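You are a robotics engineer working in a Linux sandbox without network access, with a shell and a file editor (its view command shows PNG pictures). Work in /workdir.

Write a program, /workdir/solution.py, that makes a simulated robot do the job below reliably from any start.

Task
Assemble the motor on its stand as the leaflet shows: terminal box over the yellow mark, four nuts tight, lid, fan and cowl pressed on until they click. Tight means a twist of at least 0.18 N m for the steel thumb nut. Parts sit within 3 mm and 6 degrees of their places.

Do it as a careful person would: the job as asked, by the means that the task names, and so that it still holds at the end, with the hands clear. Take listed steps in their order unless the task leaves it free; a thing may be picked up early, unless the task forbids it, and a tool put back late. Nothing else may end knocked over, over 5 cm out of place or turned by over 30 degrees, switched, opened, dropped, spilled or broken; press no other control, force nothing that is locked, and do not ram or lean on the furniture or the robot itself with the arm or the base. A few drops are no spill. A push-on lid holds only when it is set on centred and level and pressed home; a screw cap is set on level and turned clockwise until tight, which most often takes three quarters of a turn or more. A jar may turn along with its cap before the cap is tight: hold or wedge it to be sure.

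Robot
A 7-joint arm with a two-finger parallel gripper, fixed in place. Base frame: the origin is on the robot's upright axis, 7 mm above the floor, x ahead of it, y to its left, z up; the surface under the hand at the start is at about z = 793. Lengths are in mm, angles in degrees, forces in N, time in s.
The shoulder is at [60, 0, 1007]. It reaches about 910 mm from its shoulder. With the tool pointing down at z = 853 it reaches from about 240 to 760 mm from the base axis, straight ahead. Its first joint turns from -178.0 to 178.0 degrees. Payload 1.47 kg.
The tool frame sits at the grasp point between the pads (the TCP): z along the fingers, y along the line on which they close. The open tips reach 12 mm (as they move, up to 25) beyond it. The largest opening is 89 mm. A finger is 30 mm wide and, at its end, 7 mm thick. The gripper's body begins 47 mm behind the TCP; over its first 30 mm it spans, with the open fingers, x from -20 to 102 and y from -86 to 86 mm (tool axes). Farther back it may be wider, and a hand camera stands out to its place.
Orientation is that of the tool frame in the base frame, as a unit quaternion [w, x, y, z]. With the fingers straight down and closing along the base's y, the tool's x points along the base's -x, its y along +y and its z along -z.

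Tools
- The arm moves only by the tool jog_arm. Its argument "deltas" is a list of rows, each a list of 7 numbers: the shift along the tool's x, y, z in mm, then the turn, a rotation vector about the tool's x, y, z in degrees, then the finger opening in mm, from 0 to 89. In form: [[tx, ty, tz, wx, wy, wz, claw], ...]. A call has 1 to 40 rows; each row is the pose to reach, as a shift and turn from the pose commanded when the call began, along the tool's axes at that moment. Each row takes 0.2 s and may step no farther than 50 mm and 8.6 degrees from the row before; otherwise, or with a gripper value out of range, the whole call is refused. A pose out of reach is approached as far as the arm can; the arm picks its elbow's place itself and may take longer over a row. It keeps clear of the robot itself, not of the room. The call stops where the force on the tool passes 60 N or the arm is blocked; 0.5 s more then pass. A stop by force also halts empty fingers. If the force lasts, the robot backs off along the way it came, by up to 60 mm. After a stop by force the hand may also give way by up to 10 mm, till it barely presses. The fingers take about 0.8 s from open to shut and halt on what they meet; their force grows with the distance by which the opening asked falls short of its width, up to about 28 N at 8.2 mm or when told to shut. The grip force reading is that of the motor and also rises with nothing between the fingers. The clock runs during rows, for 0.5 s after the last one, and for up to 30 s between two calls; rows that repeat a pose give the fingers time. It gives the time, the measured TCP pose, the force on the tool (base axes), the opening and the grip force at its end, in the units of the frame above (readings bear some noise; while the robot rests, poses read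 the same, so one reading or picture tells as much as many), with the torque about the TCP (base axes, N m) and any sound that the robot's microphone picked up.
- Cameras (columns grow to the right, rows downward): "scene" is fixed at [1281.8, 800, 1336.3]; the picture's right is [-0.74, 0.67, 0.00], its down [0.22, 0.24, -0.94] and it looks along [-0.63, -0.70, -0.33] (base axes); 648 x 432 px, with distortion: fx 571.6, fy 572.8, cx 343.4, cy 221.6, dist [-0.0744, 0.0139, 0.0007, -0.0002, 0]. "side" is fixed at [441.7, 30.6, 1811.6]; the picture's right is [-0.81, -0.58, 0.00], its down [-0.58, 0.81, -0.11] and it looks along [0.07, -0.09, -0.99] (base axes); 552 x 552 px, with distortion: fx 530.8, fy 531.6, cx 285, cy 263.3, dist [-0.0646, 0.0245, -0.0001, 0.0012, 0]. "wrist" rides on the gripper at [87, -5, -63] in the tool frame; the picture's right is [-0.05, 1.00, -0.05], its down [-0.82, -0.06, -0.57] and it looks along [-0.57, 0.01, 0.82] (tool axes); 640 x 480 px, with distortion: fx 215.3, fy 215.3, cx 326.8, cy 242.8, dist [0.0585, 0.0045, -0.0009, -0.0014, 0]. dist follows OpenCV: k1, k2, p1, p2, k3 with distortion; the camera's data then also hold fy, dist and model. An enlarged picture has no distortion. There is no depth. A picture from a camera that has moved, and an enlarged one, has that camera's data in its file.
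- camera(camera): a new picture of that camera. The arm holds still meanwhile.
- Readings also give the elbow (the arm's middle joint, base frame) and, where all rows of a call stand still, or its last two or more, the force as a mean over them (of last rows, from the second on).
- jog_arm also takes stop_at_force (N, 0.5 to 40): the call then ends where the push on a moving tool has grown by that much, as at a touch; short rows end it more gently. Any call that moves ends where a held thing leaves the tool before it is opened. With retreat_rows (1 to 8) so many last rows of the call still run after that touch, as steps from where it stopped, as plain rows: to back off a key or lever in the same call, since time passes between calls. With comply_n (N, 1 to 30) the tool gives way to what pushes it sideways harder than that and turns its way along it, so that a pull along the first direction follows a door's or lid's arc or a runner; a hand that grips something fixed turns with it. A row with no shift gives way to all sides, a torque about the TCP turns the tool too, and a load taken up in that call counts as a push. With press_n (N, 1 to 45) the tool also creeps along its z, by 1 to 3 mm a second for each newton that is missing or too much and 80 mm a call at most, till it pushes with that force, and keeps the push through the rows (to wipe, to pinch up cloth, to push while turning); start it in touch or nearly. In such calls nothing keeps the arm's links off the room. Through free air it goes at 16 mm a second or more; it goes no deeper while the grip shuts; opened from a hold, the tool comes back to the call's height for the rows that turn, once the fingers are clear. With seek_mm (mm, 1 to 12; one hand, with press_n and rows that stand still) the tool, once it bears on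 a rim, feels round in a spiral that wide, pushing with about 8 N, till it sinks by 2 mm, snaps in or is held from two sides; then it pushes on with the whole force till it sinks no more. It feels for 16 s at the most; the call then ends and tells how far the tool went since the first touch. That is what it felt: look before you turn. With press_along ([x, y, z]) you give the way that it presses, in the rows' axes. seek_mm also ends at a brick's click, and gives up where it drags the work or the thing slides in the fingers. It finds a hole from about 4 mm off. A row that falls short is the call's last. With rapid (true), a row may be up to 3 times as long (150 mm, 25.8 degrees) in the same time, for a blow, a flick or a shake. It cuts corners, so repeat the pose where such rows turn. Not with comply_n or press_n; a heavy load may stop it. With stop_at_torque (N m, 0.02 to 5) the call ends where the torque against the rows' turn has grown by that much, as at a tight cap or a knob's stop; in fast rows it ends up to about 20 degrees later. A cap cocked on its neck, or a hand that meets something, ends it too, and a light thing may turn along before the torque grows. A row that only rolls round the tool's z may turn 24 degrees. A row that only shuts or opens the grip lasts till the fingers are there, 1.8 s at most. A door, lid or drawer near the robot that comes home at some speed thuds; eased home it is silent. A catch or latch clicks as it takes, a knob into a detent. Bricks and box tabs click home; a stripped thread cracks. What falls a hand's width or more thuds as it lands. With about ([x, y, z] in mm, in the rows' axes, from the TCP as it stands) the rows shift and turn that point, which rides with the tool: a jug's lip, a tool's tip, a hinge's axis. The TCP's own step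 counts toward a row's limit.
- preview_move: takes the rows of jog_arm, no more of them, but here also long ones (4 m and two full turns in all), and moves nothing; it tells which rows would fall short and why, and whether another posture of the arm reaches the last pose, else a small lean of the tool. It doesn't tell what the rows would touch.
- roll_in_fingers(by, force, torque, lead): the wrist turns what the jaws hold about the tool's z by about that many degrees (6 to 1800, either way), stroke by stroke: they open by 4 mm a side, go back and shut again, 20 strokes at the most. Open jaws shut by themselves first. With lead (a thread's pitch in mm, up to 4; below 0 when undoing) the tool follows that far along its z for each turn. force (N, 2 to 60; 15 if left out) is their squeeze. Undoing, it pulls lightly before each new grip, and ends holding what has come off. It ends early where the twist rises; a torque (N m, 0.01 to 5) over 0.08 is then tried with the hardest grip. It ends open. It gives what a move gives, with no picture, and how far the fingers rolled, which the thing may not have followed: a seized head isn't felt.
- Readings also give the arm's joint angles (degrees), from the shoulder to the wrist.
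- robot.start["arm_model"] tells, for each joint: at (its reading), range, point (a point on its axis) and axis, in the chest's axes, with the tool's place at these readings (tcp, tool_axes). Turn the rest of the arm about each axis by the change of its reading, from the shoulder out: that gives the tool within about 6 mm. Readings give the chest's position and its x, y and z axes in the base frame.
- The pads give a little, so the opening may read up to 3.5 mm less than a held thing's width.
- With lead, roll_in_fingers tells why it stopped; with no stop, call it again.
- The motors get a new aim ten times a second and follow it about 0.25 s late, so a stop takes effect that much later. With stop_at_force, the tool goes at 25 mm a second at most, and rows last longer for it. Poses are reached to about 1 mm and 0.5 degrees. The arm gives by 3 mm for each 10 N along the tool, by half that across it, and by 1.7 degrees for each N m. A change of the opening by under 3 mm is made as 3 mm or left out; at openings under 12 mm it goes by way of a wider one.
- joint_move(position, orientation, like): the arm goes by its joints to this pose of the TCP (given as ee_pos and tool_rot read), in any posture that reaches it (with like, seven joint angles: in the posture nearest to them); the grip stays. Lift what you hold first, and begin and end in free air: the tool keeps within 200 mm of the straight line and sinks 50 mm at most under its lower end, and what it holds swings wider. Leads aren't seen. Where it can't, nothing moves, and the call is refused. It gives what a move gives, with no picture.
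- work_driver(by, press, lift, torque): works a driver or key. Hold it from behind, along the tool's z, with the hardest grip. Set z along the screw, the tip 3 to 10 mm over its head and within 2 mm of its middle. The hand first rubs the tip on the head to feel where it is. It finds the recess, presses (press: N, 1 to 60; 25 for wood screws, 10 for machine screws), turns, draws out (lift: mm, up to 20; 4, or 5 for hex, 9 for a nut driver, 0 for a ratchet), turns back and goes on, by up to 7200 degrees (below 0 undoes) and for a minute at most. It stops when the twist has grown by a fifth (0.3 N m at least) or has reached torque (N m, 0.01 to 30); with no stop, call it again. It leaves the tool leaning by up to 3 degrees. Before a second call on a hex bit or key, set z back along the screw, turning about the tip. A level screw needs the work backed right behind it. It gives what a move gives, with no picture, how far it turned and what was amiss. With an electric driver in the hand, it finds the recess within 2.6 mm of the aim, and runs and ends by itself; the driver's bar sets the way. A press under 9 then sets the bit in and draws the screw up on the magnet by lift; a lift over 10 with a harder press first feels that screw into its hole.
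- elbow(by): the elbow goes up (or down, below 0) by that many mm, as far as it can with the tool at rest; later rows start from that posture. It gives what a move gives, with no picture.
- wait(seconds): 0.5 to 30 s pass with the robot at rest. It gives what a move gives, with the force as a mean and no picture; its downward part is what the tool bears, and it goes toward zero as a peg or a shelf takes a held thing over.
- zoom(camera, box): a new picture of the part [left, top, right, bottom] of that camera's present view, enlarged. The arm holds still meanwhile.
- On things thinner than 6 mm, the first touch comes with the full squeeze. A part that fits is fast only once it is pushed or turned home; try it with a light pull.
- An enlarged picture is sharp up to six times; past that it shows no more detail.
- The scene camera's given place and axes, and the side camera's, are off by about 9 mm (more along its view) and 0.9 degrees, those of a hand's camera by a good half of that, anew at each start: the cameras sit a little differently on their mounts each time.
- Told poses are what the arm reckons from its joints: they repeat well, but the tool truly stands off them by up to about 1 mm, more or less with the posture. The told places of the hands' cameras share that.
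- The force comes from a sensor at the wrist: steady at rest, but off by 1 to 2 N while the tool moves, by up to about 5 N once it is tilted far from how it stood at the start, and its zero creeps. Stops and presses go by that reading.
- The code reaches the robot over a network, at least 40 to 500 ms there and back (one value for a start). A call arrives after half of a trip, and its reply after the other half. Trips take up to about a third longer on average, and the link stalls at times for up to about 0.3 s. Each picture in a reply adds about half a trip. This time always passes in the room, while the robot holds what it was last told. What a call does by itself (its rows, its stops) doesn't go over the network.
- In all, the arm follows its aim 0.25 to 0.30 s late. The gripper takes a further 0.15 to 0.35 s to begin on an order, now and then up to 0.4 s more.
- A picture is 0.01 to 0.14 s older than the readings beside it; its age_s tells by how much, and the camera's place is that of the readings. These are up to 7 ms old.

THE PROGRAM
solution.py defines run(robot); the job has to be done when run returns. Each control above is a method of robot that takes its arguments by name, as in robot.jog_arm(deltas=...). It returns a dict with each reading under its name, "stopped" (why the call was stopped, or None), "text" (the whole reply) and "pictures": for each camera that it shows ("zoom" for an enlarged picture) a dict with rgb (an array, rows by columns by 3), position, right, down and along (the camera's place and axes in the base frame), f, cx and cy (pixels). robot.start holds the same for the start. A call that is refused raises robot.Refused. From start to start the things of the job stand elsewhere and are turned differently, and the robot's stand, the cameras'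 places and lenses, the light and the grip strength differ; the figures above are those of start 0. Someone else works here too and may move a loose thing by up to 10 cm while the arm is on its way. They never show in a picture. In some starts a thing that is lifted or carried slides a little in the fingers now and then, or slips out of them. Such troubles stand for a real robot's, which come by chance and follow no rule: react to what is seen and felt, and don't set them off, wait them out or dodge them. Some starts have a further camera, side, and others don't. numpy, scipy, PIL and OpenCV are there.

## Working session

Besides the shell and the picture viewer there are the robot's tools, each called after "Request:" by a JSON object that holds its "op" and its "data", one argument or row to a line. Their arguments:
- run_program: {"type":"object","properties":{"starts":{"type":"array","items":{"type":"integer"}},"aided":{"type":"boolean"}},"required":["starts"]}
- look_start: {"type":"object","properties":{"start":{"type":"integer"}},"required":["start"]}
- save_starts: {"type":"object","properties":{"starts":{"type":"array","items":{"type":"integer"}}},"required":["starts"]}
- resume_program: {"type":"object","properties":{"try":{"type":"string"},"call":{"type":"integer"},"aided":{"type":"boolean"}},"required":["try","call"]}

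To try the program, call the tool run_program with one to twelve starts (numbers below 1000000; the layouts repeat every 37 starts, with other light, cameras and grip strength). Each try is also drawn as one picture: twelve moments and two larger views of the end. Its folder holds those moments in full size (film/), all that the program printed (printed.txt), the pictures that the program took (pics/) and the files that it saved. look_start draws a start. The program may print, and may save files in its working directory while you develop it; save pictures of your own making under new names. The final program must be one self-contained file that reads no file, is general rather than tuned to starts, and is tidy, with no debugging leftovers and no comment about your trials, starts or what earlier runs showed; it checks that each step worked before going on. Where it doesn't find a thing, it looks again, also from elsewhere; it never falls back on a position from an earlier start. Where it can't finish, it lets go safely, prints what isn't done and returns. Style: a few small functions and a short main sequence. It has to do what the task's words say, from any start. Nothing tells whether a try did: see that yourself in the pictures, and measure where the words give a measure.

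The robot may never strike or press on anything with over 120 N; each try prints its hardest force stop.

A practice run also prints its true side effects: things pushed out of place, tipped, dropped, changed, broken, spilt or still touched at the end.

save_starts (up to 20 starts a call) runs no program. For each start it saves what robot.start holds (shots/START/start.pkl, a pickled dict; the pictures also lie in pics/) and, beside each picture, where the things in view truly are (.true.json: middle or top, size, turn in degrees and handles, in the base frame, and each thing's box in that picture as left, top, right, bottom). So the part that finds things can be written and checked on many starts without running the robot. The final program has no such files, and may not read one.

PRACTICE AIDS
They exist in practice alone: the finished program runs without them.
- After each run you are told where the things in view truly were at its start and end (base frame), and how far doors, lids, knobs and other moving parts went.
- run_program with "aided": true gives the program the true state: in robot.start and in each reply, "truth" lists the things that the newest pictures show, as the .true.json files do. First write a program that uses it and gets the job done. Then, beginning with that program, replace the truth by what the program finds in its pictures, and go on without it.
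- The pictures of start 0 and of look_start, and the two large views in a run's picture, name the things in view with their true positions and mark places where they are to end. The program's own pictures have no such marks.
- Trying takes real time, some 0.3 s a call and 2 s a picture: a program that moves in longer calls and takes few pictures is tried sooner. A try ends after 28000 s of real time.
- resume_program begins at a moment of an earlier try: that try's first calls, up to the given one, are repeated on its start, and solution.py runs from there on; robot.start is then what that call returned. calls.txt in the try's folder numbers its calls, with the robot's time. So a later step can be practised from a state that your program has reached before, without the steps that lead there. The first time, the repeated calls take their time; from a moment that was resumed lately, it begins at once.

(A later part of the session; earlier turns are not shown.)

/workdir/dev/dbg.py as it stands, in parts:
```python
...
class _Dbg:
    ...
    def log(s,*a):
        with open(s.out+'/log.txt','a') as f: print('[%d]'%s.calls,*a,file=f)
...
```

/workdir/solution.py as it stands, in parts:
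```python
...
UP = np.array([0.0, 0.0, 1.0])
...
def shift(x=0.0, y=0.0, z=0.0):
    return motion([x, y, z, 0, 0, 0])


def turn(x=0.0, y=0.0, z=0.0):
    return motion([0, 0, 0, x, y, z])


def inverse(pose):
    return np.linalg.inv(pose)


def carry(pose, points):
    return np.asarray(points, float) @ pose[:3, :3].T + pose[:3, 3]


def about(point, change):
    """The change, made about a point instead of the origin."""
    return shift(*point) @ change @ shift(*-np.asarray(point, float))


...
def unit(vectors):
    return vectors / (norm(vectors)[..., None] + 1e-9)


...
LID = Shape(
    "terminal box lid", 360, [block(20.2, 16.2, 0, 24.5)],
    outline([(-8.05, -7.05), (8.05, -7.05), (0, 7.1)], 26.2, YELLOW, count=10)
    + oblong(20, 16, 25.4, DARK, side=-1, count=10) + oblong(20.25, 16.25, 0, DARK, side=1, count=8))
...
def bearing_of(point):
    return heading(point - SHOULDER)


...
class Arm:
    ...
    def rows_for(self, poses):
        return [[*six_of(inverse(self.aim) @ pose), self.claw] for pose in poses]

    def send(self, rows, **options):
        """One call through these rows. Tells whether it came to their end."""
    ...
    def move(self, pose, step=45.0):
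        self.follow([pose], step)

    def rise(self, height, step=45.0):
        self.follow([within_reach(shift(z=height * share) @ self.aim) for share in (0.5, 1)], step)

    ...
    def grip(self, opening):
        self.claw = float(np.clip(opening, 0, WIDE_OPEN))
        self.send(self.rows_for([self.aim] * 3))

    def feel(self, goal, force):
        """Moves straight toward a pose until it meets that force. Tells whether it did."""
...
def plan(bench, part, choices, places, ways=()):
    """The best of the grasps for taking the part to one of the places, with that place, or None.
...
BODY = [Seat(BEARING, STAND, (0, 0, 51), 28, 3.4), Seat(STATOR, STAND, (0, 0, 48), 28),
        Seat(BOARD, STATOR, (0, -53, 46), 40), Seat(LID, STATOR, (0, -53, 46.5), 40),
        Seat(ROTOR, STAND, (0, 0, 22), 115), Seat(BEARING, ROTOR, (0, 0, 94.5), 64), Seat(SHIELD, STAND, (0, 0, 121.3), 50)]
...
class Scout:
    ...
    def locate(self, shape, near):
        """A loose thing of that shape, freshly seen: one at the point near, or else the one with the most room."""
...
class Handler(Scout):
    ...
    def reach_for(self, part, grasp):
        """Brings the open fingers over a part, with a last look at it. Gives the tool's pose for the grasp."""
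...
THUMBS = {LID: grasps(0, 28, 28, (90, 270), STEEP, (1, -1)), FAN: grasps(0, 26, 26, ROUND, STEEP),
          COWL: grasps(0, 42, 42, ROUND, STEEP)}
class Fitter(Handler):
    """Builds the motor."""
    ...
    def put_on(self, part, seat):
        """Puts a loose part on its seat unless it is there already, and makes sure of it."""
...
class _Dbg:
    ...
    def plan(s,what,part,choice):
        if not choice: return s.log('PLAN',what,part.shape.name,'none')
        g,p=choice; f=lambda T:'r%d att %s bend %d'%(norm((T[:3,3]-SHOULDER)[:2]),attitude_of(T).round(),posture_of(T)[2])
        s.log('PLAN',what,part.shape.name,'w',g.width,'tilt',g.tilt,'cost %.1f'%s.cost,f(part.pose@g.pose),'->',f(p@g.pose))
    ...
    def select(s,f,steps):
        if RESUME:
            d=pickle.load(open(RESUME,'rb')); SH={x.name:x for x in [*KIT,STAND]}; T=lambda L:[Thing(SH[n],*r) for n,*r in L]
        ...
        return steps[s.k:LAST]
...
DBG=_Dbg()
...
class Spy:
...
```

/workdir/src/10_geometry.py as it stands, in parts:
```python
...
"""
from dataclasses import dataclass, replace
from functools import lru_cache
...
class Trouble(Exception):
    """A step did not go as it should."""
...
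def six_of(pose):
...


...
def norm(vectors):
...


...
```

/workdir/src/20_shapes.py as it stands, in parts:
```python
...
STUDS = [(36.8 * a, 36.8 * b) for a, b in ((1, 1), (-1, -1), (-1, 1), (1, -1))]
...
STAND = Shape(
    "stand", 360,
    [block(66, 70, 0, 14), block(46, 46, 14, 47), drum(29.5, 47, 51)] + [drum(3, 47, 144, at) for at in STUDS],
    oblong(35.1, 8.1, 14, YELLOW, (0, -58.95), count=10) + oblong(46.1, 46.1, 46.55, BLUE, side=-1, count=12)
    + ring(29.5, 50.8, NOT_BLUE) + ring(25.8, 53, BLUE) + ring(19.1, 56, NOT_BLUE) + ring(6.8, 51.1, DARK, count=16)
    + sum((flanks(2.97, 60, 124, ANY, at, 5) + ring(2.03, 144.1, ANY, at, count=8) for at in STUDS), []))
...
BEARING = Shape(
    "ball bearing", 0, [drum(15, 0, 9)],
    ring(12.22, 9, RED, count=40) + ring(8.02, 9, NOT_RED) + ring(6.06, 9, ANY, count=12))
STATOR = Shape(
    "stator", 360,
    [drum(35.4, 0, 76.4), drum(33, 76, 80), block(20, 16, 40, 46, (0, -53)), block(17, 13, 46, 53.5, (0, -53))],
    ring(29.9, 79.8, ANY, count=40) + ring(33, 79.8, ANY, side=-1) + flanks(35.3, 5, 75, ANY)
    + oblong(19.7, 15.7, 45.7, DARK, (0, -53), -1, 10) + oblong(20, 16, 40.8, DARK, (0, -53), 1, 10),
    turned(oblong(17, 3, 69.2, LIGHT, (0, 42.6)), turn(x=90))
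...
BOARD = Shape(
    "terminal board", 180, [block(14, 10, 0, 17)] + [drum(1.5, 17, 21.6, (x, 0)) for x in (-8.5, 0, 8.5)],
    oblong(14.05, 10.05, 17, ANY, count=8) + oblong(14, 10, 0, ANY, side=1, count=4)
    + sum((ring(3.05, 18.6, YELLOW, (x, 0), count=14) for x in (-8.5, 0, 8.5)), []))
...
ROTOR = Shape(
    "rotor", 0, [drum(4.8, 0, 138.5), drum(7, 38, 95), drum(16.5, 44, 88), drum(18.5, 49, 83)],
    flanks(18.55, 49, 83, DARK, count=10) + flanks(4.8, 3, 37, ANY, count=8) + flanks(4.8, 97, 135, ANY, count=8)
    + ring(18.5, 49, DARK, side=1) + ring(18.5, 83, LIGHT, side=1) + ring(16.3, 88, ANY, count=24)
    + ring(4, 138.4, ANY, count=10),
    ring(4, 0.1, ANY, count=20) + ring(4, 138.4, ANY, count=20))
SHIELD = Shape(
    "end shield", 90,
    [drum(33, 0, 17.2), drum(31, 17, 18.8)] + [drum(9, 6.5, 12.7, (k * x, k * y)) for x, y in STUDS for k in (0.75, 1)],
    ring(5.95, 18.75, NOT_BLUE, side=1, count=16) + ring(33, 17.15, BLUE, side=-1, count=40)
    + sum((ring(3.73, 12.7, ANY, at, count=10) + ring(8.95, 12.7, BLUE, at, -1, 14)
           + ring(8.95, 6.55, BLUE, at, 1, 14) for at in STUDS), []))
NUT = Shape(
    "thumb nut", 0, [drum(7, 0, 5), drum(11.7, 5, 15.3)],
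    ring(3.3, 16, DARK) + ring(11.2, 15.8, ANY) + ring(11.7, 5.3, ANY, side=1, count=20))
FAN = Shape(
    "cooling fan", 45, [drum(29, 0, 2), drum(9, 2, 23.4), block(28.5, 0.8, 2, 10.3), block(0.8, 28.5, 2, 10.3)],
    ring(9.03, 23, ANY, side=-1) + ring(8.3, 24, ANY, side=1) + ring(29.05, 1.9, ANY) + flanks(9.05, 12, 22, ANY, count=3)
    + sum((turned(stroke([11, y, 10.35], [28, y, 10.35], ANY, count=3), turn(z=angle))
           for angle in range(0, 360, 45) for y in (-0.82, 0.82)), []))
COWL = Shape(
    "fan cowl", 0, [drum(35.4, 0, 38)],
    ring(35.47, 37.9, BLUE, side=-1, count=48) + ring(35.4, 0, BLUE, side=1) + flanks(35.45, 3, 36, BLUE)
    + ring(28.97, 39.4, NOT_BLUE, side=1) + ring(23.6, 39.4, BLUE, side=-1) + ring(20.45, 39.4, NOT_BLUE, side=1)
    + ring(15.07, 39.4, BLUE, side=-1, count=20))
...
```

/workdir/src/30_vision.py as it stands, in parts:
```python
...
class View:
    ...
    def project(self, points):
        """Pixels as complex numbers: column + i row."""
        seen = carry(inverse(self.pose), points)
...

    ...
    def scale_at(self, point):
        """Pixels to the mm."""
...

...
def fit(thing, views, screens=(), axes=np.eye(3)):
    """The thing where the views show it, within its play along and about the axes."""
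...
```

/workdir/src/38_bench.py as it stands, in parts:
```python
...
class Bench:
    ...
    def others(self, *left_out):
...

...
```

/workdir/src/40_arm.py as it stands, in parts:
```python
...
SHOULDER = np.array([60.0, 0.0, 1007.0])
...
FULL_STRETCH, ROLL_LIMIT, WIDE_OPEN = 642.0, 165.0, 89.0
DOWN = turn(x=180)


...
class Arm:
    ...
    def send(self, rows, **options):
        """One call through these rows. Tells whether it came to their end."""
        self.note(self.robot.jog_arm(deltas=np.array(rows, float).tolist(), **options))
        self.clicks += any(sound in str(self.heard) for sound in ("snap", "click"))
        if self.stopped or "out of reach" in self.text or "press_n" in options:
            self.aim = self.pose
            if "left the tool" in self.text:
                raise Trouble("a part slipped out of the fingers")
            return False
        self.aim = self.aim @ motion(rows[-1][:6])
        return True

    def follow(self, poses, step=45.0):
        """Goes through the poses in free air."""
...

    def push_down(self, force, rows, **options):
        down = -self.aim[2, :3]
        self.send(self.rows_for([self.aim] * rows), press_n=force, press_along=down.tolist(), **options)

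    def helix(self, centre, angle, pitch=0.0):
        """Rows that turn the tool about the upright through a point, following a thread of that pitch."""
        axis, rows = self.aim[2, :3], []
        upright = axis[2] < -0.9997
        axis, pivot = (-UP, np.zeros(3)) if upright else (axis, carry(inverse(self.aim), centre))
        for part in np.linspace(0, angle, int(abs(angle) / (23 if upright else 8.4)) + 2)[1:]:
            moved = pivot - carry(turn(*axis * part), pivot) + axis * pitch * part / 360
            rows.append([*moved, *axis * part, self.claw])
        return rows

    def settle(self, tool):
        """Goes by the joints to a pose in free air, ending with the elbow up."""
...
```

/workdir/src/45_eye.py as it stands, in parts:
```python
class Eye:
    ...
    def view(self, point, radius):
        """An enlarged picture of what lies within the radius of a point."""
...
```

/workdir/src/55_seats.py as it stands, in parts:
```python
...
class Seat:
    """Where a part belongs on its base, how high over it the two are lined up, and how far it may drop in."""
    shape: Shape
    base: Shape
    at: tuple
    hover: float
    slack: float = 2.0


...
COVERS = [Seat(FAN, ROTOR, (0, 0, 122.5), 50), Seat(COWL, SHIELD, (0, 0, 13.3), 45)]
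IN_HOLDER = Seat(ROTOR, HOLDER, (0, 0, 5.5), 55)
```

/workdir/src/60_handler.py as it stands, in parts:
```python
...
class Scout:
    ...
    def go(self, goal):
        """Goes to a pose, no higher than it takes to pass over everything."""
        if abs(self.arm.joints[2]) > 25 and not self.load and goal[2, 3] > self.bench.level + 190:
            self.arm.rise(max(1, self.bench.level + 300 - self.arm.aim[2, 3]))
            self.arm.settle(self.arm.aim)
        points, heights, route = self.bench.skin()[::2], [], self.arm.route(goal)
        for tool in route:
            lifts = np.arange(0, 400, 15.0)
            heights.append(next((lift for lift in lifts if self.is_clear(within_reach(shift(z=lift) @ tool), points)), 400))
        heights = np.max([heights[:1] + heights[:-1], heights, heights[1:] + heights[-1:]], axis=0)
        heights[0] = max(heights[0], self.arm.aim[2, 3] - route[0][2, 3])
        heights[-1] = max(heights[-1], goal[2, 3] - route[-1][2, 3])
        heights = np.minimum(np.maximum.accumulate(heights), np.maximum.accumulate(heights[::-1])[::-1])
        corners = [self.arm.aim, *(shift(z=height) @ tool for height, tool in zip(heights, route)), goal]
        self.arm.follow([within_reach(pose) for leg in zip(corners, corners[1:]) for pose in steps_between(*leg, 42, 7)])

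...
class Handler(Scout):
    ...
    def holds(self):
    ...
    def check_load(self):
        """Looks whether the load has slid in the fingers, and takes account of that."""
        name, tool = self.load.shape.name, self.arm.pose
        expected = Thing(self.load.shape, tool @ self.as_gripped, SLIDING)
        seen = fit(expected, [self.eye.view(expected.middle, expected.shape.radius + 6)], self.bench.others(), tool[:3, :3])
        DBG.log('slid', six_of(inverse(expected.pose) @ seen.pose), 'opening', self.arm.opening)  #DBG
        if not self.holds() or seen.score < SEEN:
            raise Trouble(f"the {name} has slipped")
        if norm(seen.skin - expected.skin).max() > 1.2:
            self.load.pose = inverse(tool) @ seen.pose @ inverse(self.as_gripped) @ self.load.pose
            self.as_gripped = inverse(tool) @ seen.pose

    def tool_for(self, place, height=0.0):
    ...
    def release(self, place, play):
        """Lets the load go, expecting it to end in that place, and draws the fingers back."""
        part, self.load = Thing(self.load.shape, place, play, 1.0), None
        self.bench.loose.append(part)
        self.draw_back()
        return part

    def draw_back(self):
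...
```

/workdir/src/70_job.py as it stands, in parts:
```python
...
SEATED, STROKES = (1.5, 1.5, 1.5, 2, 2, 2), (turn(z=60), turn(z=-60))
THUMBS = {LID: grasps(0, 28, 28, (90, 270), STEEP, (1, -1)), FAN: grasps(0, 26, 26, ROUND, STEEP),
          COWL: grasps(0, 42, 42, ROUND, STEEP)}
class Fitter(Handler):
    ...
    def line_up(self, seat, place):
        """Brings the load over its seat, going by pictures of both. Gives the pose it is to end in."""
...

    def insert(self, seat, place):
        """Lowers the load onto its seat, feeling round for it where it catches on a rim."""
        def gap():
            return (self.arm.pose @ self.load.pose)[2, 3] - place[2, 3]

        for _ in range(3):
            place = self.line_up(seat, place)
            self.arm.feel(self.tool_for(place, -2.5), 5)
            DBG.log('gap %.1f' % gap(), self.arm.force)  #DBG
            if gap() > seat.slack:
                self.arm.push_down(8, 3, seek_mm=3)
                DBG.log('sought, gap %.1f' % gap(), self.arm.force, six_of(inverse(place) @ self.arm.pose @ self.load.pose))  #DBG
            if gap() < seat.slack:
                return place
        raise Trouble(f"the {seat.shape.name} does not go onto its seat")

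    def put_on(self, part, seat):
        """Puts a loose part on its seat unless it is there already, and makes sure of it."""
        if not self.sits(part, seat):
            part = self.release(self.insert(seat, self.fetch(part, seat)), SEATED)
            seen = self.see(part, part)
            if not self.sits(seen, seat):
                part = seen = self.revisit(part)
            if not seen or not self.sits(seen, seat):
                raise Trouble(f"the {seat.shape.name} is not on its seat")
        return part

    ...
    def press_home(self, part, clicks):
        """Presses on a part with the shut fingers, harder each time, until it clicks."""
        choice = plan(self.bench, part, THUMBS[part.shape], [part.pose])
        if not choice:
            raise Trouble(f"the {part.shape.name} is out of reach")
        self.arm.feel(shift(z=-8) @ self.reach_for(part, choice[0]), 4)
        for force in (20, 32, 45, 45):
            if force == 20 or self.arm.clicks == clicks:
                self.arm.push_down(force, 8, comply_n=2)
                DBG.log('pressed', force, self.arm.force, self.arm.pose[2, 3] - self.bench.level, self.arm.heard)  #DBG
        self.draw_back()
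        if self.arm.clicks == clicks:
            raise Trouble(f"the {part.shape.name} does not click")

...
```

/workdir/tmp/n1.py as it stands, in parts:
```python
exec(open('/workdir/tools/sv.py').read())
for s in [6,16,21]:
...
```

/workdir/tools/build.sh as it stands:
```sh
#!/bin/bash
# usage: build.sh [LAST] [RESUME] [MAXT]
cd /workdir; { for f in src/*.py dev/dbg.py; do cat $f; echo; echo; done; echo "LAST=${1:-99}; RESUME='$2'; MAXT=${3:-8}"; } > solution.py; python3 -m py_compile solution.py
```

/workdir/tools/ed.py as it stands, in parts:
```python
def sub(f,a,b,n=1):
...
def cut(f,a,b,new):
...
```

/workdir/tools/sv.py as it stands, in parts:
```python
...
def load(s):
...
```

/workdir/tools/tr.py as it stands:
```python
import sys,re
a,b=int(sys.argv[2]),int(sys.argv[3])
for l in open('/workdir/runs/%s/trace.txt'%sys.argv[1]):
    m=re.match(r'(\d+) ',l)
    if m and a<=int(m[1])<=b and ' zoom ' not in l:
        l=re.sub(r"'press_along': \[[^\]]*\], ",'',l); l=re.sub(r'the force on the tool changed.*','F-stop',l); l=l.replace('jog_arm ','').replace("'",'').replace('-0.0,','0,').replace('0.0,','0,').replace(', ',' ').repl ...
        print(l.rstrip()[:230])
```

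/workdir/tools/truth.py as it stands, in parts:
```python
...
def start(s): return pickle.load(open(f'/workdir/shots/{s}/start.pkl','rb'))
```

```bash
cd /workdir && grep -n "sits\|fit" runs/027_start0/log.txt | tail -5 | cut -c1-150; tail -3 runs/027_start0/calls.txt; cat > dev/exp2.py <<'E'
def run(robot):
    robot=Spy(robot); f=Fitter(robot); DBG.select(f,[]); a=f.arm; seat=BODY[3]
    part=f.put_on(f.locate(LID,np.zeros(3)),seat)
    print([t for t in DBG.truth if t['name'] in('terminal box lid','stator','terminal board')])
    choice = plan(f.bench, part, THUMBS[LID], [part.pose])
    inward=unit((f.bench.motor[0].middle-part.middle)*[1,1,0]); R=turn(z=-bearing_of(part.middle))[:3,:3]; print('inward',R@inward)
    T0=f.reach_for(part, choice[0])
    for off,inc in ((0,.25),(5,.2),(10,0),(-4,.3)):
        T=shift(*off*inward)@T0; a.move(shift(z=10)@T); a.grip(0); zero=a.force
        a.feel(shift(z=-8) @ T, 4); start=a.pose; print('off',off,carry(inverse(part.pose),start[:3,3]))
        for F in (10,20,30,40,47,53,53):
            want=F*(inc*inward-UP); miss=want+a.force-zero
            rot=np.eye(4); rot[:3,:3]=start[:3,:3]@a.pose[:3,:3].T
            a.send(a.rows_for([shift(*R.T@np.array([[.3,0,.2],[0,.6,0],[.2,0,.75]])@R@miss)@about(a.aim[:3,3],rot)@a.aim]*4))
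            print(F,'got',-R@(a.force-zero),'pos',R@(a.pose-start)[:3,3],a.heard)
            if a.heard: break
        a.move(start,5)
        if a.clicks: break
    a.rise(50)
E
tools/build.sh 99 /workdir/runs/019_start0/st05_c85.pkl; cat dev/exp2.py >> solution.py
```

```text
10:[13] fit005 stator [ 590.72 -155.77  840.45] yaw -176.6 tilt 0.0 score 0.69 see
16:[19] fit006 terminal box lid [ 588.98 -103.42  886.87] yaw -176.1 tilt 0.2 score 0.90 see
17:[19] sits? terminal box lid [-1.41  0.64 -0.08] tilt 0.2 yaw 0.5 score 0.90
18:[19] sits? terminal box lid [-1.41  0.64 -0.08] tilt 0.2 yaw 0.5 score 0.90
20:[21] fit007 terminal box lid [ 588.76 -103.3   886.94] yaw -176.0 tilt 0.0 score 0.90 see
122 282.2 s jog_arm
123 284.5 s jog_arm
124 285.8 s jog_arm
```

Request:
{"op": "resume_program", "data": {
  "try": "019_start0",
  "call": 85,
  "aided": true
}}

```text
start 0: the program ran to its end; ended at 256 s after 30 calls; force stops 0; side effects: none; picture: runs/028_start0/film.png
truly, at the start (base frame, mm): ball bearing middle [617.0, -275.0, 797.0], turned -115.0 degrees; ball bearing middle [553.0, -34.0, 797.0], turned 117.0 degrees; stator middle [811.0, -61.0, 833.0], turned 94.0 degrees; rotor middle [588.0, -286.0, 811.0], turned -168.0 degrees; end shield middle [391.0, -208.0, 802.0], turned 42.0 degrees; terminal board middle [370.0, -29.0, 804.0], turned -113.0 degrees; steel thumb nut middle [629.0, 29.0, 801.0], turned -12.0 degrees; steel thumb nut middle [746.0, 35.0, 801.0], turned 55.0 degrees; steel thumb nut middle [341.0, -110.0, 801.0], turned -83.0 degrees; steel thumb nut middle [423.0, -15.0, 801.0], turned -152.0 degrees; terminal box lid middle [423.0, -105.0, 806.0], turned -68.0 degrees; cooling fan middle [529.0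, 72.0, 805.0], turned 98.0 degrees; fan cowl middle [471.0, -353.0, 813.0], turned 94.0 degrees; motor stand middle [590.0, -154.0, 865.0], turned -179.0 degrees; leaflet middle [737.0, -370.0, 926.0], turned -144.0 degrees
truly, at the end (base frame, mm): ball bearing middle [617.0, -275.0, 797.0], turned -115.0 degrees; ball bearing middle [592.0, -156.0, 848.0], turned 119.0 degrees; stator middle [590.0, -140.0, 881.0], turned -176.0 degrees; rotor middle [588.0, -286.0, 811.0], turned -168.0 degrees; end shield middle [391.0, -208.0, 802.0], turned 42.0 degrees; steel thumb nut middle [629.0, 29.0, 801.0], turned -12.0 degrees; steel thumb nut middle [746.0, 35.0, 801.0], turned 55.0 degrees; steel thumb nut middle [341.0, -110.0, 801.0], turned -83.0 degrees; steel thumb nut middle [423.0, -15.0, 801.0], turned -152.0 degrees; terminal box lid middle [588.0, -104.0, 900.0], turned -176.0 degrees; cooling fan middle [529.0, 72.0, 805.0], turned 98.0 degrees; fan cowl middle [471.0, -353.0, 813.0], turned 94.0 degrees; motor stand middle [591.0, -156.0, 865.0], turned -177.0 degrees; leaflet middle [737.0, -370.0, 926.0], turned -144.0 degrees
[{'name': 'stator', 'centre': [590.0, -139.0, 881.0], 'size': [71.0, 105.0, 80.0], 'yaw': -177.0, 'tilt': 0, 'foot_top_z': [841.0, 921.0]}, {'name': 'terminal board', 'centre': [587.0, -104.0, 898.0], 'size': [28.0, 20.0, 22.0], 'yaw': -178.0, 'tilt': 0, 'foot_top_z': [887.0, 908.0]}, {'name': 'terminal box lid', 'centre': [588.0, -103.0, 901.0], 'size': [40.0, 32.0, 26.0], 'yaw': -176.0, 'tilt': 0, 'foot_top_z': [888.0, 914.0]}]
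inward [ 0.23 -0.97  0.  ]
off 0 [ 0.15 -0.97 52.03]
10 got [ 0.75 -1.04 -8.95] pos [-0.14 -0.33 -0.3 ] None
20 got [  2.55  -2.53 -19.02] pos [ 0.06 -0.8  -0.6 ] None
30 got [  1.13  -5.77 -29.58] pos [ 0.31 -1.06 -0.8 ] None
40 got [  3.78  -8.81 -38.52] pos [-0.05 -1.33 -1.9 ] snap
```

```bash
cd /workdir && python3 tools/tr.py 027_start0 15 28 | cut -c1-170;  python3 tools/tr.py 028_start0 15 30 | cut -c1-170; grep "sits\|gap" runs/02[78]_start0/log.txt | cut -c1-120
```

```text
15 {force: 5 n: 22 d: [0 0.2 42.5 0 0 0 0.0]} -> 235.0 [587.5 -97.3 926.4] F [0 -0.3 0.5] [-0.02 0.02 0.0] o 40.0 27.6 [-12 15 2 105 0 60 76] {stopped in row 21: "F-stop
16 {press_n: 8 seek_mm: 3 n: 3 d: [0 0 0 0 0 0 0.0]} -> 252.3 [588.8 -98.5 922.5] F [-0.85 -0.41 7.85] [0.05 0.02 0.01] o 40.0 28.0 [-12 15 1 105 0 59 76] {the tool went 
17 {n: 3 d: [0 0 0 0 0 0 48.0]} -> 254.4 [588.9 -98.5 922.6] F [0.42 -0.17 0.2] [0.03 0.04 0.0] o 48.0 0.0 [-11 15 1 106 0 59 76] {}
18 {n: 5 d: [0 0 -55.0 0 0 0 48.0]} -> 256.1 [587.4 -99.7 972.8] F [0 -0.4 0.4] [0.05 -0.01 0.0] o 48.4 0.0 [-11 13 1 100 0 67 75] {}
20 {n: 4 d: [3.2 1.3 -9.7 -0.2 0.1 0.4 0.0]} -> 258.6 [586.0 -103.3 982.2] F [0.07 -0.22 0.24] [0.04 0.03 0.0] o 0.0 22.7 [-12 12 0 99 0 69 75] {}
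22 {n: 2 d: [0.5 -1.2 0 0 0 -0.5 0.0]} -> 260.0 [587.2 -103.7 982.1] F [0.1 -0.7 -0.1] [0.09 0.01 0.0] o 0.0 23.2 [-12 13 0 98 0 69 74] {}
23 {n: 2 d: [5.0 0.1 28.0 0 0 0 0.0]} -> 261.1 [586.8 -108.4 954.7] F [0.4 0.1 0.2] [-0.02 0.06 0.0] o 0.0 22.5 [-12 14 0 102 0 65 74] {}
24 {n: 3 d: [0 0 0 0 0 0 0.0]} -> 262.4 [586.8 -108.3 955.0] F [0.46 0.08 0.22] [-0.01 0.04 0.0] o 0.0 22.5 [-12 14 0 102 0 65 74] {}
25 {force: 4 n: 15 d: [0 0 28.0 0 0 0 0.0]} -> 264.5 [587.0 -108.4 945.4] F [0 -0.3 0.7] [0.04 0.07 0.0] o 0.0 22.6 [-12 14 0 102 0 64 74] {stopped in row 7: "F-stop
26 {n: 4 d: [0.6 0.1 5.7 0 0 0 0.0]} -> 266.0 [587.5 -108.6 945.4] F [-4.61 1.25 9.28] [-0.03 0.13 -0.05] o 0.0 21.8 [-12 14 0 102 0 63 74] {}
27 {n: 4 d: [0.2 1.0 0.6 -0.2 -0.2 0 0.0]} -> 267.5 [587.6 -108.7 945.5] F [-2.85 1.27 9.13] [-0.01 0.08 -0.04] o 0.0 22.4 [-12 14 0 102 0 64 74] {}
28 {n: 4 d: [0.7 0.6 6.7 -0.2 -0.1 0 0.0]} -> 268.9 [587.6 -108.6 945.4] F [-4.97 2.5 18.1] [-0.12 0.13 -0.04] o 0.0 22.4 [-12 14 0 102 0 63 74] {}
15 {force: 5 n: 22 d: [-0.3 0.1 42.5 0 0 0 0.0]} -> 235.1 [587.8 -98.0 922.8] F [-0.1 -0.2 0.6] [0.02 0 0.0] o 40.0 27.3 [-12 15 2 106 0 59 76] {stopped in row 22: "F-sto
16 {n: 3 d: [0 0 0 0 0 0 48.0]} -> 236.8 [587.9 -98.0 922.8] F [-0.04 -0.14 0.24] [0 -0.02 0.0] o 48.0 0.0 [-12 15 2 106 0 59 76] {}
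17 {n: 5 d: [0 0 -55.0 0 0 0 48.0]} -> 238.4 [587.8 -98.2 977.7] F [0.4 0 0.4] [-0.01 0.06 0.0] o 48.0 0.1 [-12 12 1 100 0 68 76] {}
19 {n: 4 d: [4.1 0 -9.4 -0.2 -0.4 0.1 0.0]} -> 240.9 [588.0 -101.6 986.7] F [-0.25 -0.22 0.38] [0.03 -0.02 0.01] o 0.0 22.5 [-12 12 1 98 0 70 76] {}
21 {n: 2 d: [-0.3 -0.2 0 0 0 -0.4 0.0]} -> 242.3 [588.0 -101.5 986.8] F [0.1 -0.2 0.3] [0.01 0 0.0] o 0.0 22.3 [-12 12 1 98 0 70 75] {}
22 {n: 2 d: [0 0 38.0 0 0 0 0.0]} -> 243.4 [587.5 -101.8 948.7] F [-0.5 0 0.6] [-0.01 -0.08 0.01] o 0.0 22.6 [-12 14 1 103 0 64 75] {}
23 {n: 3 d: [0 0 0 0 0 0 0.0]} -> 244.7 [587.8 -101.8 949.4] F [-0.28 -0.08 0.56] [0.02 -0.06 0.01] o 0.0 23.4 [-12 14 1 103 0 64 75] {}
24 {force: 4 n: 9 d: [0 0 18.0 0 0 0 0.0]} -> 247.0 [587.6 -101.6 939.0] F [-0.2 0.1 1.2] [-0.03 0.01 0.0] o 0.0 22.5 [-12 14 1 104 0 62 75] {stopped in row 8: "F-stop
25 {n: 4 d: [0.9 2.0 6.9 0 0 0 0.0]} -> 248.4 [587.4 -101.9 938.7] F [-0.82 1.08 9.51] [0.04 0 -0.01] o 0.0 22.3 [-12 14 1 104 0 61 75] {}
26 {n: 4 d: [1.7 2.6 8.2 -0.5 0 0 0.0]} -> 249.9 [587.5 -102.4 938.4] F [-2.3 2.89 19.58] [0.07 0.05 -0.02] o 0.0 22.3 [-12 14 1 105 0 61 75] {}
27 {n: 4 d: [2.2 3.0 8.4 -1.1 -0.1 0.2 0.0]} -> 251.4 [587.7 -102.7 938.2] F [-0.28 5.8 30.14] [0.15 0.06 0.02] o 0.0 22.3 [-12 14 1 104 0 62 75] {}
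28 {n: 4 d: [1.9 2.1 7.6 -0.3 0.2 -0.2 0.0]} -> 252.9 [587.3 -102.9 937.1] F [-2.3 9.29 39.08] [0.18 0.09 -0.07] o 0.0 22.0 [-12 14 1 104 0 61 74] {heard: snap}
29 {n: 8 d: [-6.5 -8.7 -31.4 1.8 -0.3 -0.4 0.0]} -> 255.2 [587.7 -101.8 938.4] F [0.1 -0.4 0.2] [0.05 0.01 0.0] o 0.0 23.0 [-12 14 1 103 0 62 75] {}
30 {n: 3 d: [-0.2 0.1 -50 0 0 0 0.0]} -> 256.4 [587.5 -102.5 988.8] F [0.4 0 0.0] [0 0.06 0.0] o 0.0 22.8 [-12 12 0 98 0 70 75] {}
runs/027_start0/log.txt:[3] sits? terminal box lid [165.58   0.82 -94.54] tilt 0.0 yaw 110.7 score 0.80
runs/027_start0/log.txt:[15] gap 4.7 [ 0.  -0.3  0.5]
runs/027_start0/log.txt:[16] sought, gap 0.8 [-0.85 -0.41  7.85] [-1.6   1.1   0.81 -0.12  0.02  0.25]
runs/027_start0/log.txt:[19] sits? terminal box lid [-1.41  0.64 -0.08] tilt 0.2 yaw 0.5 score 0.90
runs/027_start0/log.txt:[19] sits? terminal box lid [-1.41  0.64 -0.08] tilt 0.2 yaw 0.5 score 0.90
runs/028_start0/log.txt:[3] sits? terminal box lid [165.9    0.83 -94.55] tilt 0.0 yaw 111.0 score 0.81
runs/028_start0/log.txt:[15] gap 1.0 [-0.1 -0.2  0.6]
runs/028_start0/log.txt:[18] sits? terminal box lid [-0.58 -0.44  0.01] tilt 0.2 yaw 0.3 score 0.90
runs/028_start0/log.txt:[18] sits? terminal box lid [-0.58 -0.44  0.01] tilt 0.2 yaw 0.3 score 0.90
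```

```bash
cd /workdir && rm -f tmp/a.jpg; ls runs/025_start26/pics/*.png | tr '\n' ' ' | sed 's/runs.025_start26.pics.//g'; grep -n "took ball" runs/025_start26/log.txt
```

```text
042_zoom.png 043_wrist.png 045_zoom.png 048_zoom.png 050_zoom.png 053_zoom.png 058_zoom.png 063_zoom.png 064_zoom.png 073_zoom.png 080_zoom.png 082_zoom.png 087_zoom.png 090_zoom.png 091_zoom.png 126_zoom.png 135_zoom.png 138_zoom.png 142_zoom.png 146_zoom.png 147_zoom.png 32:[35] took ball bearing opening 29.6 off [-0.36 -0.45 -0.49 -0.08  0.08 -0.04]
46:[83] took ball bearing opening 30.0 off [-0.83  0.03 -0.7  -0.01 -0.32 -0.03]
```

```bash
cd /workdir && python3 tools/mont.py tmp/a.jpg 2 600 runs/025_start26/pics/{082,138,090,146}_zoom.png
```

```text
(no output)
```

View /workdir/tmp/a.jpg

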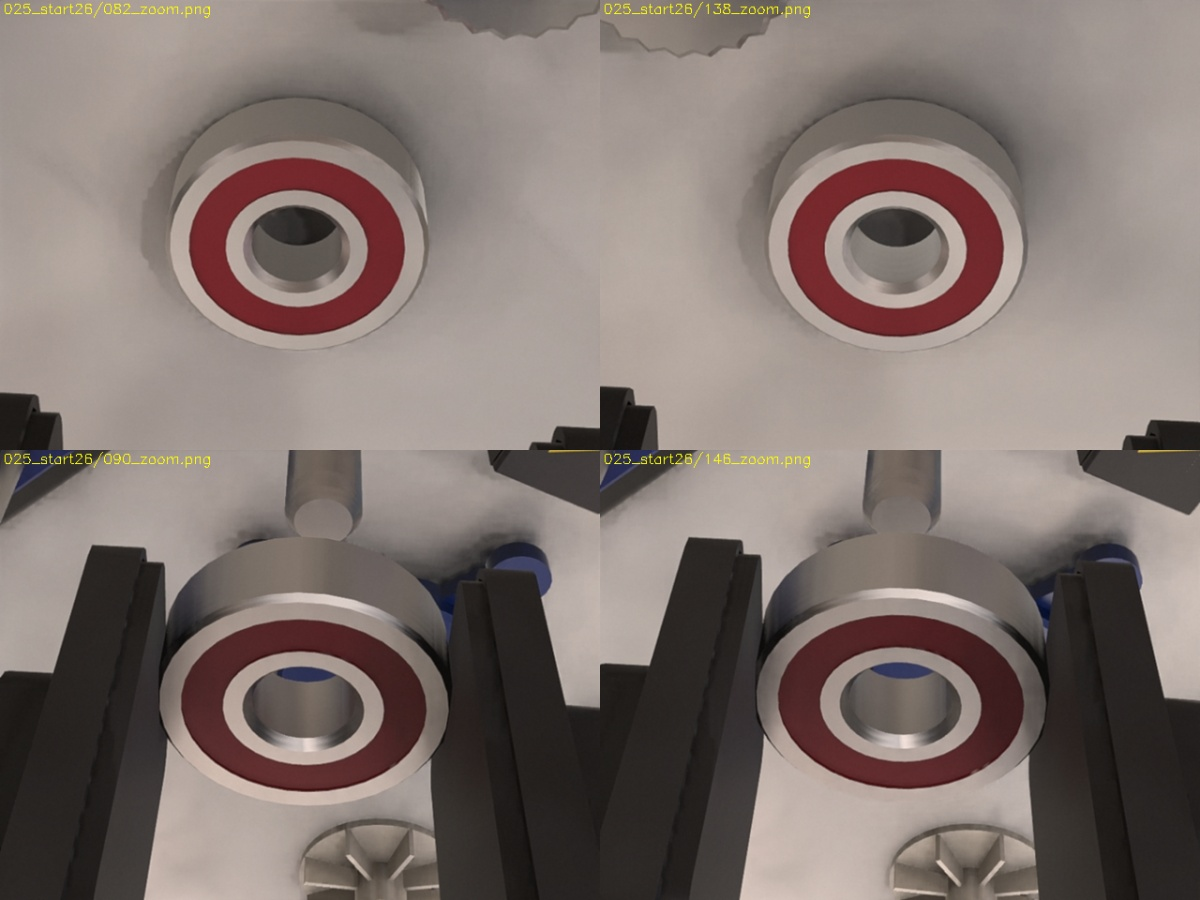

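```bash
cd /workdir && grep slid runs/026_start26/log.txt; python3 tools/tr.py 019_start25 255 293 | cut -c1-150
```

```text
[12] slid [-0.26  0.04 -0.33  0.07 -0.09  0.  ] opening 30.0
[36] slid [ 0.22 -0.03  0.02 -0.91  0.2  -0.  ] opening 30.0
255 joint_move {position: [516.374372274399 35.90608971738079 1122.2299253194246] orientation: [-0.17457919783290496 0.9660584974688395 0.160535951376
256 {n: 10 d: [137.6 -162.9 93.1 4.5 -5.1 -15.7 89.0]} -> 573.9 [600.4 253.2 1121.7] F [0.24 0.63 -0.21] [-0.03 0 -0.03] o 88.7 0.0 [23 17 -8 75 25 81
258 {n: 10 d: [87.0 15.6 108.1 23.5 10.5 -7.7 89.0]} -> 577.4 [682.8 330.6 1039.6] F [-0.28 0.64 0.0] [-0.05 -0.03 -0.07] o 88.7 0.1 [13 43 2 57 48 78
260 {n: 14 d: [-30.2 -290.7 113.5 -13.3 -23.0 -14.7 89.0]} -> 581.5 [452.1 526.1 1121.9] F [-0.48 0.11 0.5] [-0.02 -0.03 -0.04] o 88.7 0.0 [45 33 1 51
262 {n: 10 d: [-27.4 -220.7 67.4 5.2 -6.6 -19.2 89.0]} -> 584.8 [236.5 614.3 1120.4] F [-0.67 0.08 0.54] [-0.01 -0.04 -0.03] o 88.7 0.0 [60 28 10 59 1
264 {n: 9 d: [-187.6 -26.9 -43.1 0.6 -0.7 -2.5 89.0]} -> 587.9 [197.2 423.5 1120.7] F [-0.37 -0.63 0.5] [-0.01 -0.05 -0.04] o 88.7 0.1 [52 -13 8 109 2
266 {n: 9 d: [-196.0 -36.3 -42.8 2.0 -2.4 -6.8 89.0]} -> 591.0 [157.1 223.7 1120.7] F [-0.58 -0.66 0.55] [0 -0.1 -0.05] o 88.7 0.0 [52 -45 -6 131 20 9
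268 {n: 3 d: [4.4 -5.3 -15.8 0 0 0 89.0]} -> 595.9 [157.1 224.0 1138.1] F [-0.4 -0.1 0.6] [0 -0.06 -0.04] o 88.7 0.0 [52 -44 -6 128 20 98 -44] {}
269 {n: 13 d: [201.3 87.0 40.8 -44.1 0 31.6 89.0]} -> 599.4 [219.5 438.3 1125.5] F [0.17 0.23 -0.73] [0.01 -0.05 -0.03] o 88.7 0.0 [36 -12 40 106 -15 
271 {n: 3 d: [0.3 0.3 -0.9 0 0 0 89.0]} -> 601.3 [219.4 438.2 1125.5] F [-0.2 -0.1 -0.9] [0.02 -0.06 -0.02] o 88.7 0.0 [36 -12 39 106 -14 75 21] {}
272 joint_move {position: [219.23584894955818 437.93392812271264 1126.1633674972365] orientation: [0.0743644820738793 0.8579655586829352 0.47168176546
273 {n: 10 d: [-219.8 -47.6 -74.9 3.4 4.4 -13.1 89.0]} -> 606.5 [45.9 276.0 1124.3] F [-0.43 -0.42 -0.78] [0.01 -0.02 -0.03] o 88.7 0.1 [120 -41 -3 12
275 {n: 17 d: [-63.7 243.8 64.1 -15.1 -18.5 55.5 89.0]} -> 611.2 [270.1 143.9 1124.5] F [-0.38 -0.69 -0.6] [0.07 -0.1 0.03] o 88.7 0.2 [94 -48 -19 128
277 {n: 9 d: [175.9 -88.3 19.0 2.8 3.5 -10.5 89.0]} -> 614.4 [428.8 263.0 1126.1] F [0.09 0.08 -0.66] [0.02 -0.05 0.0] o 88.7 0.0 [105 -19 -48 106 -38
279 {n: 3 d: [0.3 0.3 -0.9 0 0 0 89.0]} -> 616.3 [428.6 263.1 1126.0] F [-0.4 -0.4 -0.8] [0.04 -0.07 0.01] o 88.7 0.1 [105 -19 -48 106 -38 86 39] {}
280 joint_move {position: [428.6000000000001 263.09999999999997 1126.0] orientation: [0.12595932170757193 0.9596900701529298 0.19293769118699527 0.160
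281 {n: 9 d: [180.4 -52.9 35.2 1.2 0.8 -4.1 89.0]} -> 621.5 [581.3 378.5 1124.7] F [0.03 -0.08 -0.35] [0.04 -0.03 0.0] o 88.7 0.0 [34 31 16 55 -30 88 
283 {n: 11 d: [-79.1 -247.0 -103.7 6.2 7.8 -22.9 89.0]} -> 625.0 [378.0 571.0 1125.2] F [-0.46 -0.01 -0.48] [0.02 -0.04 -0.02] o 88.7 0.0 [57 34 23 50
285 {n: 11 d: [-66.7 -206.5 -42.2 11.0 27.2 -10.1 89.0]} -> 628.5 [174.1 644.6 1084.0] F [-0.62 0.72 -1.09] [0.01 -0.07 -0.08] o 88.7 0.2 [59 13 30 97
287 {n: 3 d: [8.6 3.1 -10.7 0 0 0 89.0]} -> 630.4 [174.6 644.6 1098.5] F [-0.2 0.4 -1.2] [0.05 -0.08 -0.07] o 88.7 0.0 [58 13 31 95 -43 47 41] {}
288 joint_move {position: [174.19034051819074 644.826168102559 1098.2764326889485] orientation: [-0.08836697139882195 0.7753266826710602 0.52732452515
289 {n: 8 d: [-25.4 -102.7 -85.1 2.3 -19.3 -16.2 89.0]} -> 634.4 [42.1 627.6 1125.1] F [-0.35 -0.09 -0.66] [0.05 -0.03 -0.02] o 88.7 0.1 [91 25 12 63 
291 {n: 10 d: [-171.0 -121.7 -88.4 4.3 5.1 -15.4 89.0]} -> 638.7 [-116.8 464.7 1125.9] F [-0.19 -0.29 -0.32] [0.01 -0.02 -0.04] o 88.7 0.0 [28 17 106 
293 {n: 3 d: [3.2 3.9 -11.6 0 0 0 89.0]} -> 643.7 [-117.2 465.0 1138.0] F [0.1 0 -0.6] [0.04 0.01 -0.02] o 88.7 0.1 [28 16 105 95 -39 88 36] {}
```

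```bash
cd /workdir && cat > tmp/e.py <<'E'
import sys; sys.path.insert(0,'/workdir/tools')
from ed import *
A='src/40_arm.py'; S='src/20_shapes.py'; J='src/70_job.py'; H='src/60_handler.py'; T='src/55_seats.py'
cut(A,'    def push_down','    def helix','''    def press(self, way, limit, done):
        """Presses that way, harder and harder up to the limit, until done(). The arm gives, so it steers by feel."""
        start, zero, peaks = self.pose, self.force, 0
        frame = turn(z=bearing_of(start[:3, 3]))[:3, :3]
        give = frame @ GIVE @ frame.T * norm(start[:3, 3] - SHOULDER)
        for _ in range(22):
            force = min((self.force - zero)[2] + 8, limit)
            upright = about(self.aim[:3, 3], turn(*six_of(start @ inverse(self.pose))[3:]))
            self.send(self.rows_for([shift(*give @ (force * way + self.force - zero)) @ upright @ self.aim] * 4))
            peaks += force == limit
            if done() or peaks == 3 or self.stopped:
                break
        DBG.log('pressed', self.force - zero, (self.pose - start)[:3, 3], self.heard)  #DBG
        self.move(shift(*self.pose[:3, 3] - start[:3, 3]) @ start, 6)

''')
sub(A,' or "press_n" in options','')
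sub(A,'DOWN = turn(x=180)','''DOWN = turn(x=180)
GIVE = np.array([[0.55, 0, 0.35], [0, 1.1, 0], [0.35, 0, 1.35]]) / 1000  # mm per N and mm of reach: out, across, up''')
cut(T,'    """Where a part belongs','IN_HOLDER','''    """Where a part belongs on its base.

    It is lined up at the height hover, and has entered below mouth. Below slack it is home or will drop home.
    It is lowered until it meets that force.
    """
    shape: Shape
    base: Shape
    at: tuple
    hover: float
    force: float = 8.0
    slack: float = 2.2
    mouth: float = 0.0


NUT_SEATS = [Seat(NUT, STAND, (*at, 140), 22, 4) for at in STUDS]
BODY = [Seat(BEARING, STAND, (0, 0, 51), 28, slack=4.2), Seat(STATOR, STAND, (0, 0, 48), 28),
        Seat(BOARD, STATOR, (0, -53, 46), 40), Seat(LID, STATOR, (0, -53, 46.5), 40),
        Seat(ROTOR, STAND, (0, 0, 22), 115, mouth=34), Seat(BEARING, ROTOR, (0, 0, 94.5), 64, mouth=42.3),
        Seat(SHIELD, STAND, (0, 0, 121.3), 50, 5)]
COVERS = [Seat(FAN, ROTOR, (0, 0, 122.5), 50, mouth=12), Seat(COWL, SHIELD, (0, 0, 13.3), 45, 5)]
''')
cut(J,'    def insert(','    def put_on','''    def insert(self, seat, place):
        """Lowers the load onto its seat, trying round about where it catches on a rim."""
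        def gap():
            return (self.arm.pose @ self.load.pose)[2, 3] - place[2, 3]

        for offset in 2 * POKES:
            if offset is POKES[0]:
                place = self.line_up(seat, place)
            else:
                self.arm.follow([shift(z=2.5) @ self.arm.aim, self.tool_for(offset @ place, gap() + 2.5)])
            self.arm.feel(self.tool_for(offset @ place, -2.5), seat.force)
            DBG.log('gap %.1f' % gap(), self.arm.force, (self.arm.pose @ self.load.pose - place)[:2, 3])  #DBG
            if seat.slack < gap() < seat.mouth:
                self.arm.press(-UP, 42, lambda: gap() < 0)
            if gap() < seat.slack:
                return place
        raise Trouble(f"the {seat.shape.name} does not go onto its seat")

''')
sub(J,'THUMBS = {','''POKES = [shift(*carry(turn(z=angle), [radius, 0, 0])) for radius, count in ((0, 2), (1.2, 5), (2.4, 9))
         for angle in np.arange(count) * 720 / count]
THUMBS = {''')
cut(J,'        for force in (20, 32, 45, 45):','        self.draw_back()','''        overhang = (self.bench.motor[0].middle - part.middle) * [1, 1, 0]
        self.arm.press(overhang / 230 - UP, 50, lambda: self.arm.clicks > clicks)
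''')
sub(J,'''"""Presses on a part with the shut fingers, harder each time, until it clicks."""''','''"""Presses on a part with the shut fingers until it clicks, slanting inward so that the motor does not tip."""''')
cut(H,'        seen = fit(expected, [self','        if not self.holds() or','''        view = self.eye.view(expected.middle, expected.shape.radius + 6)
        seen = fit(expected, [view], self.bench.others(), tool[:3, :3])
        before, after = (view.project(carry(thing.pose, thing.shape.bold[:, :3])) for thing in (expected, seen))
        slide = np.abs(after - before).mean() / view.scale_at(expected.middle)
        DBG.log('slid %.2f' % slide, six_of(inverse(expected.pose) @ seen.pose), 'opening', self.arm.opening)  #DBG
''')
sub(H,'if norm(seen.skin - expected.skin).max() > 1.2:','if slide > 0.6:')
sub(H,'''            self.arm.settle(self.arm.aim)
''','''            with suppress(self.robot.Refused):
                self.arm.settle(self.arm.aim)
''')
sub('src/10_geometry.py','from dataclasses','from contextlib import suppress\nfrom dataclasses')
E
python3 tmp/e.py; tools/build.sh 99 "" 2
```

```text
(no output)
```

Request:
{"op": "run_program", "data": {
  "starts": [26,0,25]
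}}

```text
start 26: the program ran to its end; ended at 540 s after 263 calls; force stops 0; side effects: mo nut3 is still touched; picture: runs/029_start26/film.png
truly, at the start (base frame, mm): ball bearing middle [108.0, 545.0, 799.0], turned 82.0 degrees; ball bearing middle [165.0, 368.0, 799.0], turned -6.0 degrees; stator middle [-16.0, 533.0, 835.0], turned 1.0 degrees; rotor middle [98.0, 474.0, 813.0], turned 45.0 degrees; end shield middle [327.0, 313.0, 804.0], turned -41.0 degrees; terminal board middle [86.0, 379.0, 806.0], turned 108.0 degrees; steel thumb nut middle [129.0, 587.0, 803.0], turned -64.0 degrees; steel thumb nut middle [145.0, 407.0, 803.0], turned 131.0 degrees; steel thumb nut middle [54.0, 649.0, 803.0], turned 25.0 degrees; steel thumb nut middle [350.0, 232.0, 803.0], turned 104.0 degrees; terminal box lid middle [425.0, 355.0, 808.0], turned -157.0 degrees; cooling fan middle [252.0, 227.0, 807.0], turned -16.0 degrees; fan cowl middle [513.0, 429.0, 815.0], turned -167.0 degrees; motor stand middle [295.0, 491.0, 867.0], turned -92.0 degrees
truly, at the end (base frame, mm): ball bearing middle [296.0, 491.0, 850.0], turned 86.0 degrees; ball bearing middle [295.0, 491.0, 916.0], turned 36.0 degrees; stator middle [278.0, 491.0, 883.0], turned -93.0 degrees; rotor middle [296.0, 491.0, 886.0], turned 179.0 degrees; end shield middle [295.0, 490.0, 925.0], turned -2.0 degrees; terminal board middle [242.0, 493.0, 900.0], turned 88.0 degrees; steel thumb nut middle [129.0, 587.0, 803.0], turned -64.0 degrees; steel thumb nut middle [145.0, 407.0, 803.0], turned 131.0 degrees; steel thumb nut middle [54.0, 649.0, 803.0], turned 25.0 degrees; steel thumb nut middle [331.0, 453.0, 949.0], turned 22.0 degrees; terminal box lid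 middle [242.0, 493.0, 902.0], turned -93.0 degrees; cooling fan middle [252.0, 227.0, 807.0], turned -16.0 degrees; fan cowl middle [513.0, 429.0, 815.0], turned -167.0 degrees; motor stand middle [295.0, 491.0, 867.0], turned -92.0 degrees; leaflet middle [546.0, 666.0, 928.0], turned -50.0 degrees
TROUBLE step 9 call 234: the nut did not catch the thread <run_nut_on>
TROUBLE step 9 call 263: the nut did not catch the thread <run_nut_on>
steps 9 sim 539 real 635

start 0: the program ran to its end; ended at 429 s after 203 calls; force stops 0; side effects: none; picture: runs/029_start0/film.png
truly, at the start (base frame, mm): ball bearing middle [617.0, -275.0, 797.0], turned -115.0 degrees; ball bearing middle [553.0, -34.0, 797.0], turned 117.0 degrees; stator middle [811.0, -61.0, 833.0], turned 94.0 degrees; rotor middle [588.0, -286.0, 811.0], turned -168.0 degrees; end shield middle [391.0, -208.0, 802.0], turned 42.0 degrees; terminal board middle [370.0, -29.0, 804.0], turned -113.0 degrees; steel thumb nut middle [629.0, 29.0, 801.0], turned -12.0 degrees; steel thumb nut middle [746.0, 35.0, 801.0], turned 55.0 degrees; steel thumb nut middle [341.0, -110.0, 801.0], turned -83.0 degrees; steel thumb nut middle [423.0, -15.0, 801.0], turned -152.0 degrees; terminal box lid middle [423.0, -105.0, 806.0], turned -68.0 degrees; cooling fan middle [529.0, 72.0, 805.0], turned 98.0 degrees; fan cowl middle [471.0, -353.0, 813.0], turned 94.0 degrees; motor stand middle [590.0, -154.0, 865.0], turned -179.0 degrees; leaflet middle [737.0, -370.0, 926.0], turned -144.0 degrees
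truly, at the end (base frame, mm): ball bearing middle [618.0, -275.0, 797.0], turned -114.0 degrees; ball bearing middle [590.0, -154.0, 848.0], turned 158.0 degrees; stator middle [590.0, -138.0, 881.0], turned -179.0 degrees; rotor middle [591.0, -154.0, 884.0], turned 151.0 degrees; end shield middle [391.0, -208.0, 802.0], turned 42.0 degrees; terminal board middle [590.0, -102.0, 898.0], turned -178.0 degrees; steel thumb nut middle [629.0, 29.0, 801.0], turned -12.0 degrees; steel thumb nut middle [746.0, 35.0, 801.0], turned 55.0 degrees; steel thumb nut middle [341.0, -110.0, 801.0], turned -83.0 degrees; steel thumb nut middle [423.0, -15.0, 801.0], turned -152.0 degrees; terminal box lid middle [589.0, -102.0, 900.0], turned -179.0 degrees; cooling fan middle [529.0, 72.0, 805.0], turned 98.0 degrees; fan cowl middle [471.0, -353.0, 813.0], turned 94.0 degrees; motor stand middle [590.0, -154.0, 865.0], turned -179.0 degrees; leaflet middle [737.0, -370.0, 926.0], turned -144.0 degrees; water bottle middle [1035.0, -308.0, 899.0], turned 169.0 degrees
TROUBLE step 2 call 40: the fingers missed the ball bearing <install put_on fetch pick_up take>
TROUBLE step 7 call 203: a part slipped out of the fingers <install put_on fetch pick_up rise follow send>
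steps 7 sim 429 real 482

start 25: the program ran to its end; ended at 484 s after 210 calls; force stops 0; side effects: mo shield is still touched; picture: runs/029_start25/film.png
truly, at the start (base frame, mm): ball bearing middle [2.0, 605.0, 803.0], turned -61.0 degrees; ball bearing middle [158.0, 482.0, 803.0], turned 32.0 degrees; stator middle [219.0, 601.0, 838.0], turned 94.0 degrees; rotor middle [380.0, 556.0, 817.0], turned 73.0 degrees; end shield middle [453.0, 289.0, 808.0], turned 163.0 degrees; terminal board middle [332.0, 167.0, 809.0], turned -115.0 degrees; steel thumb nut middle [365.0, 207.0, 806.0], turned -73.0 degrees; steel thumb nut middle [339.0, 254.0, 806.0], turned 76.0 degrees; steel thumb nut middle [161.0, 425.0, 806.0], turned -69.0 degrees; steel thumb nut middle [101.0, 631.0, 806.0], turned 121.0 degrees; terminal box lid middle [77.0, 401.0, 811.0], turned -118.0 degrees; cooling fan middle [539.0, 358.0, 810.0], turned 102.0 degrees; fan cowl middle [187.0, 314.0, 818.0], turned -152.0 degrees
truly, at the end (base frame, mm): ball bearing middle [330.0, 428.0, 919.0], turned -105.0 degrees; ball bearing middle [331.0, 428.0, 854.0], turned -1.0 degrees; stator middle [325.0, 412.0, 886.0], turned -19.0 degrees; rotor middle [331.0, 428.0, 889.0], turned 1.0 degrees; end shield middle [330.0, 426.0, 973.0], turned 176.0 degrees; terminal board middle [313.0, 377.0, 903.0], turned -19.0 degrees; steel thumb nut middle [365.0, 207.0, 806.0], turned -73.0 degrees; steel thumb nut middle [339.0, 254.0, 806.0], turned 76.0 degrees; steel thumb nut middle [161.0, 425.0, 806.0], turned -69.0 degrees; steel thumb nut middle [101.0, 631.0, 806.0], turned 121.0 degrees; terminal box lid middle [313.0, 378.0, 906.0], turned -19.0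 degrees; cooling fan middle [539.0, 358.0, 810.0], turned 102.0 degrees; fan cowl middle [187.0, 314.0, 818.0], turned -152.0 degrees; motor stand middle [331.0, 428.0, 870.0], turned -14.0 degrees; leaflet middle [515.0, 679.0, 931.0], turned -40.0 degrees
TROUBLE step 4 call 71: the terminal board has been moved <install put_on fetch pick_up take reach_for>
TROUBLE step 8 call 210: the end shield has slipped <install put_on insert line_up check_load>
steps 8 sim 483 real 544
```

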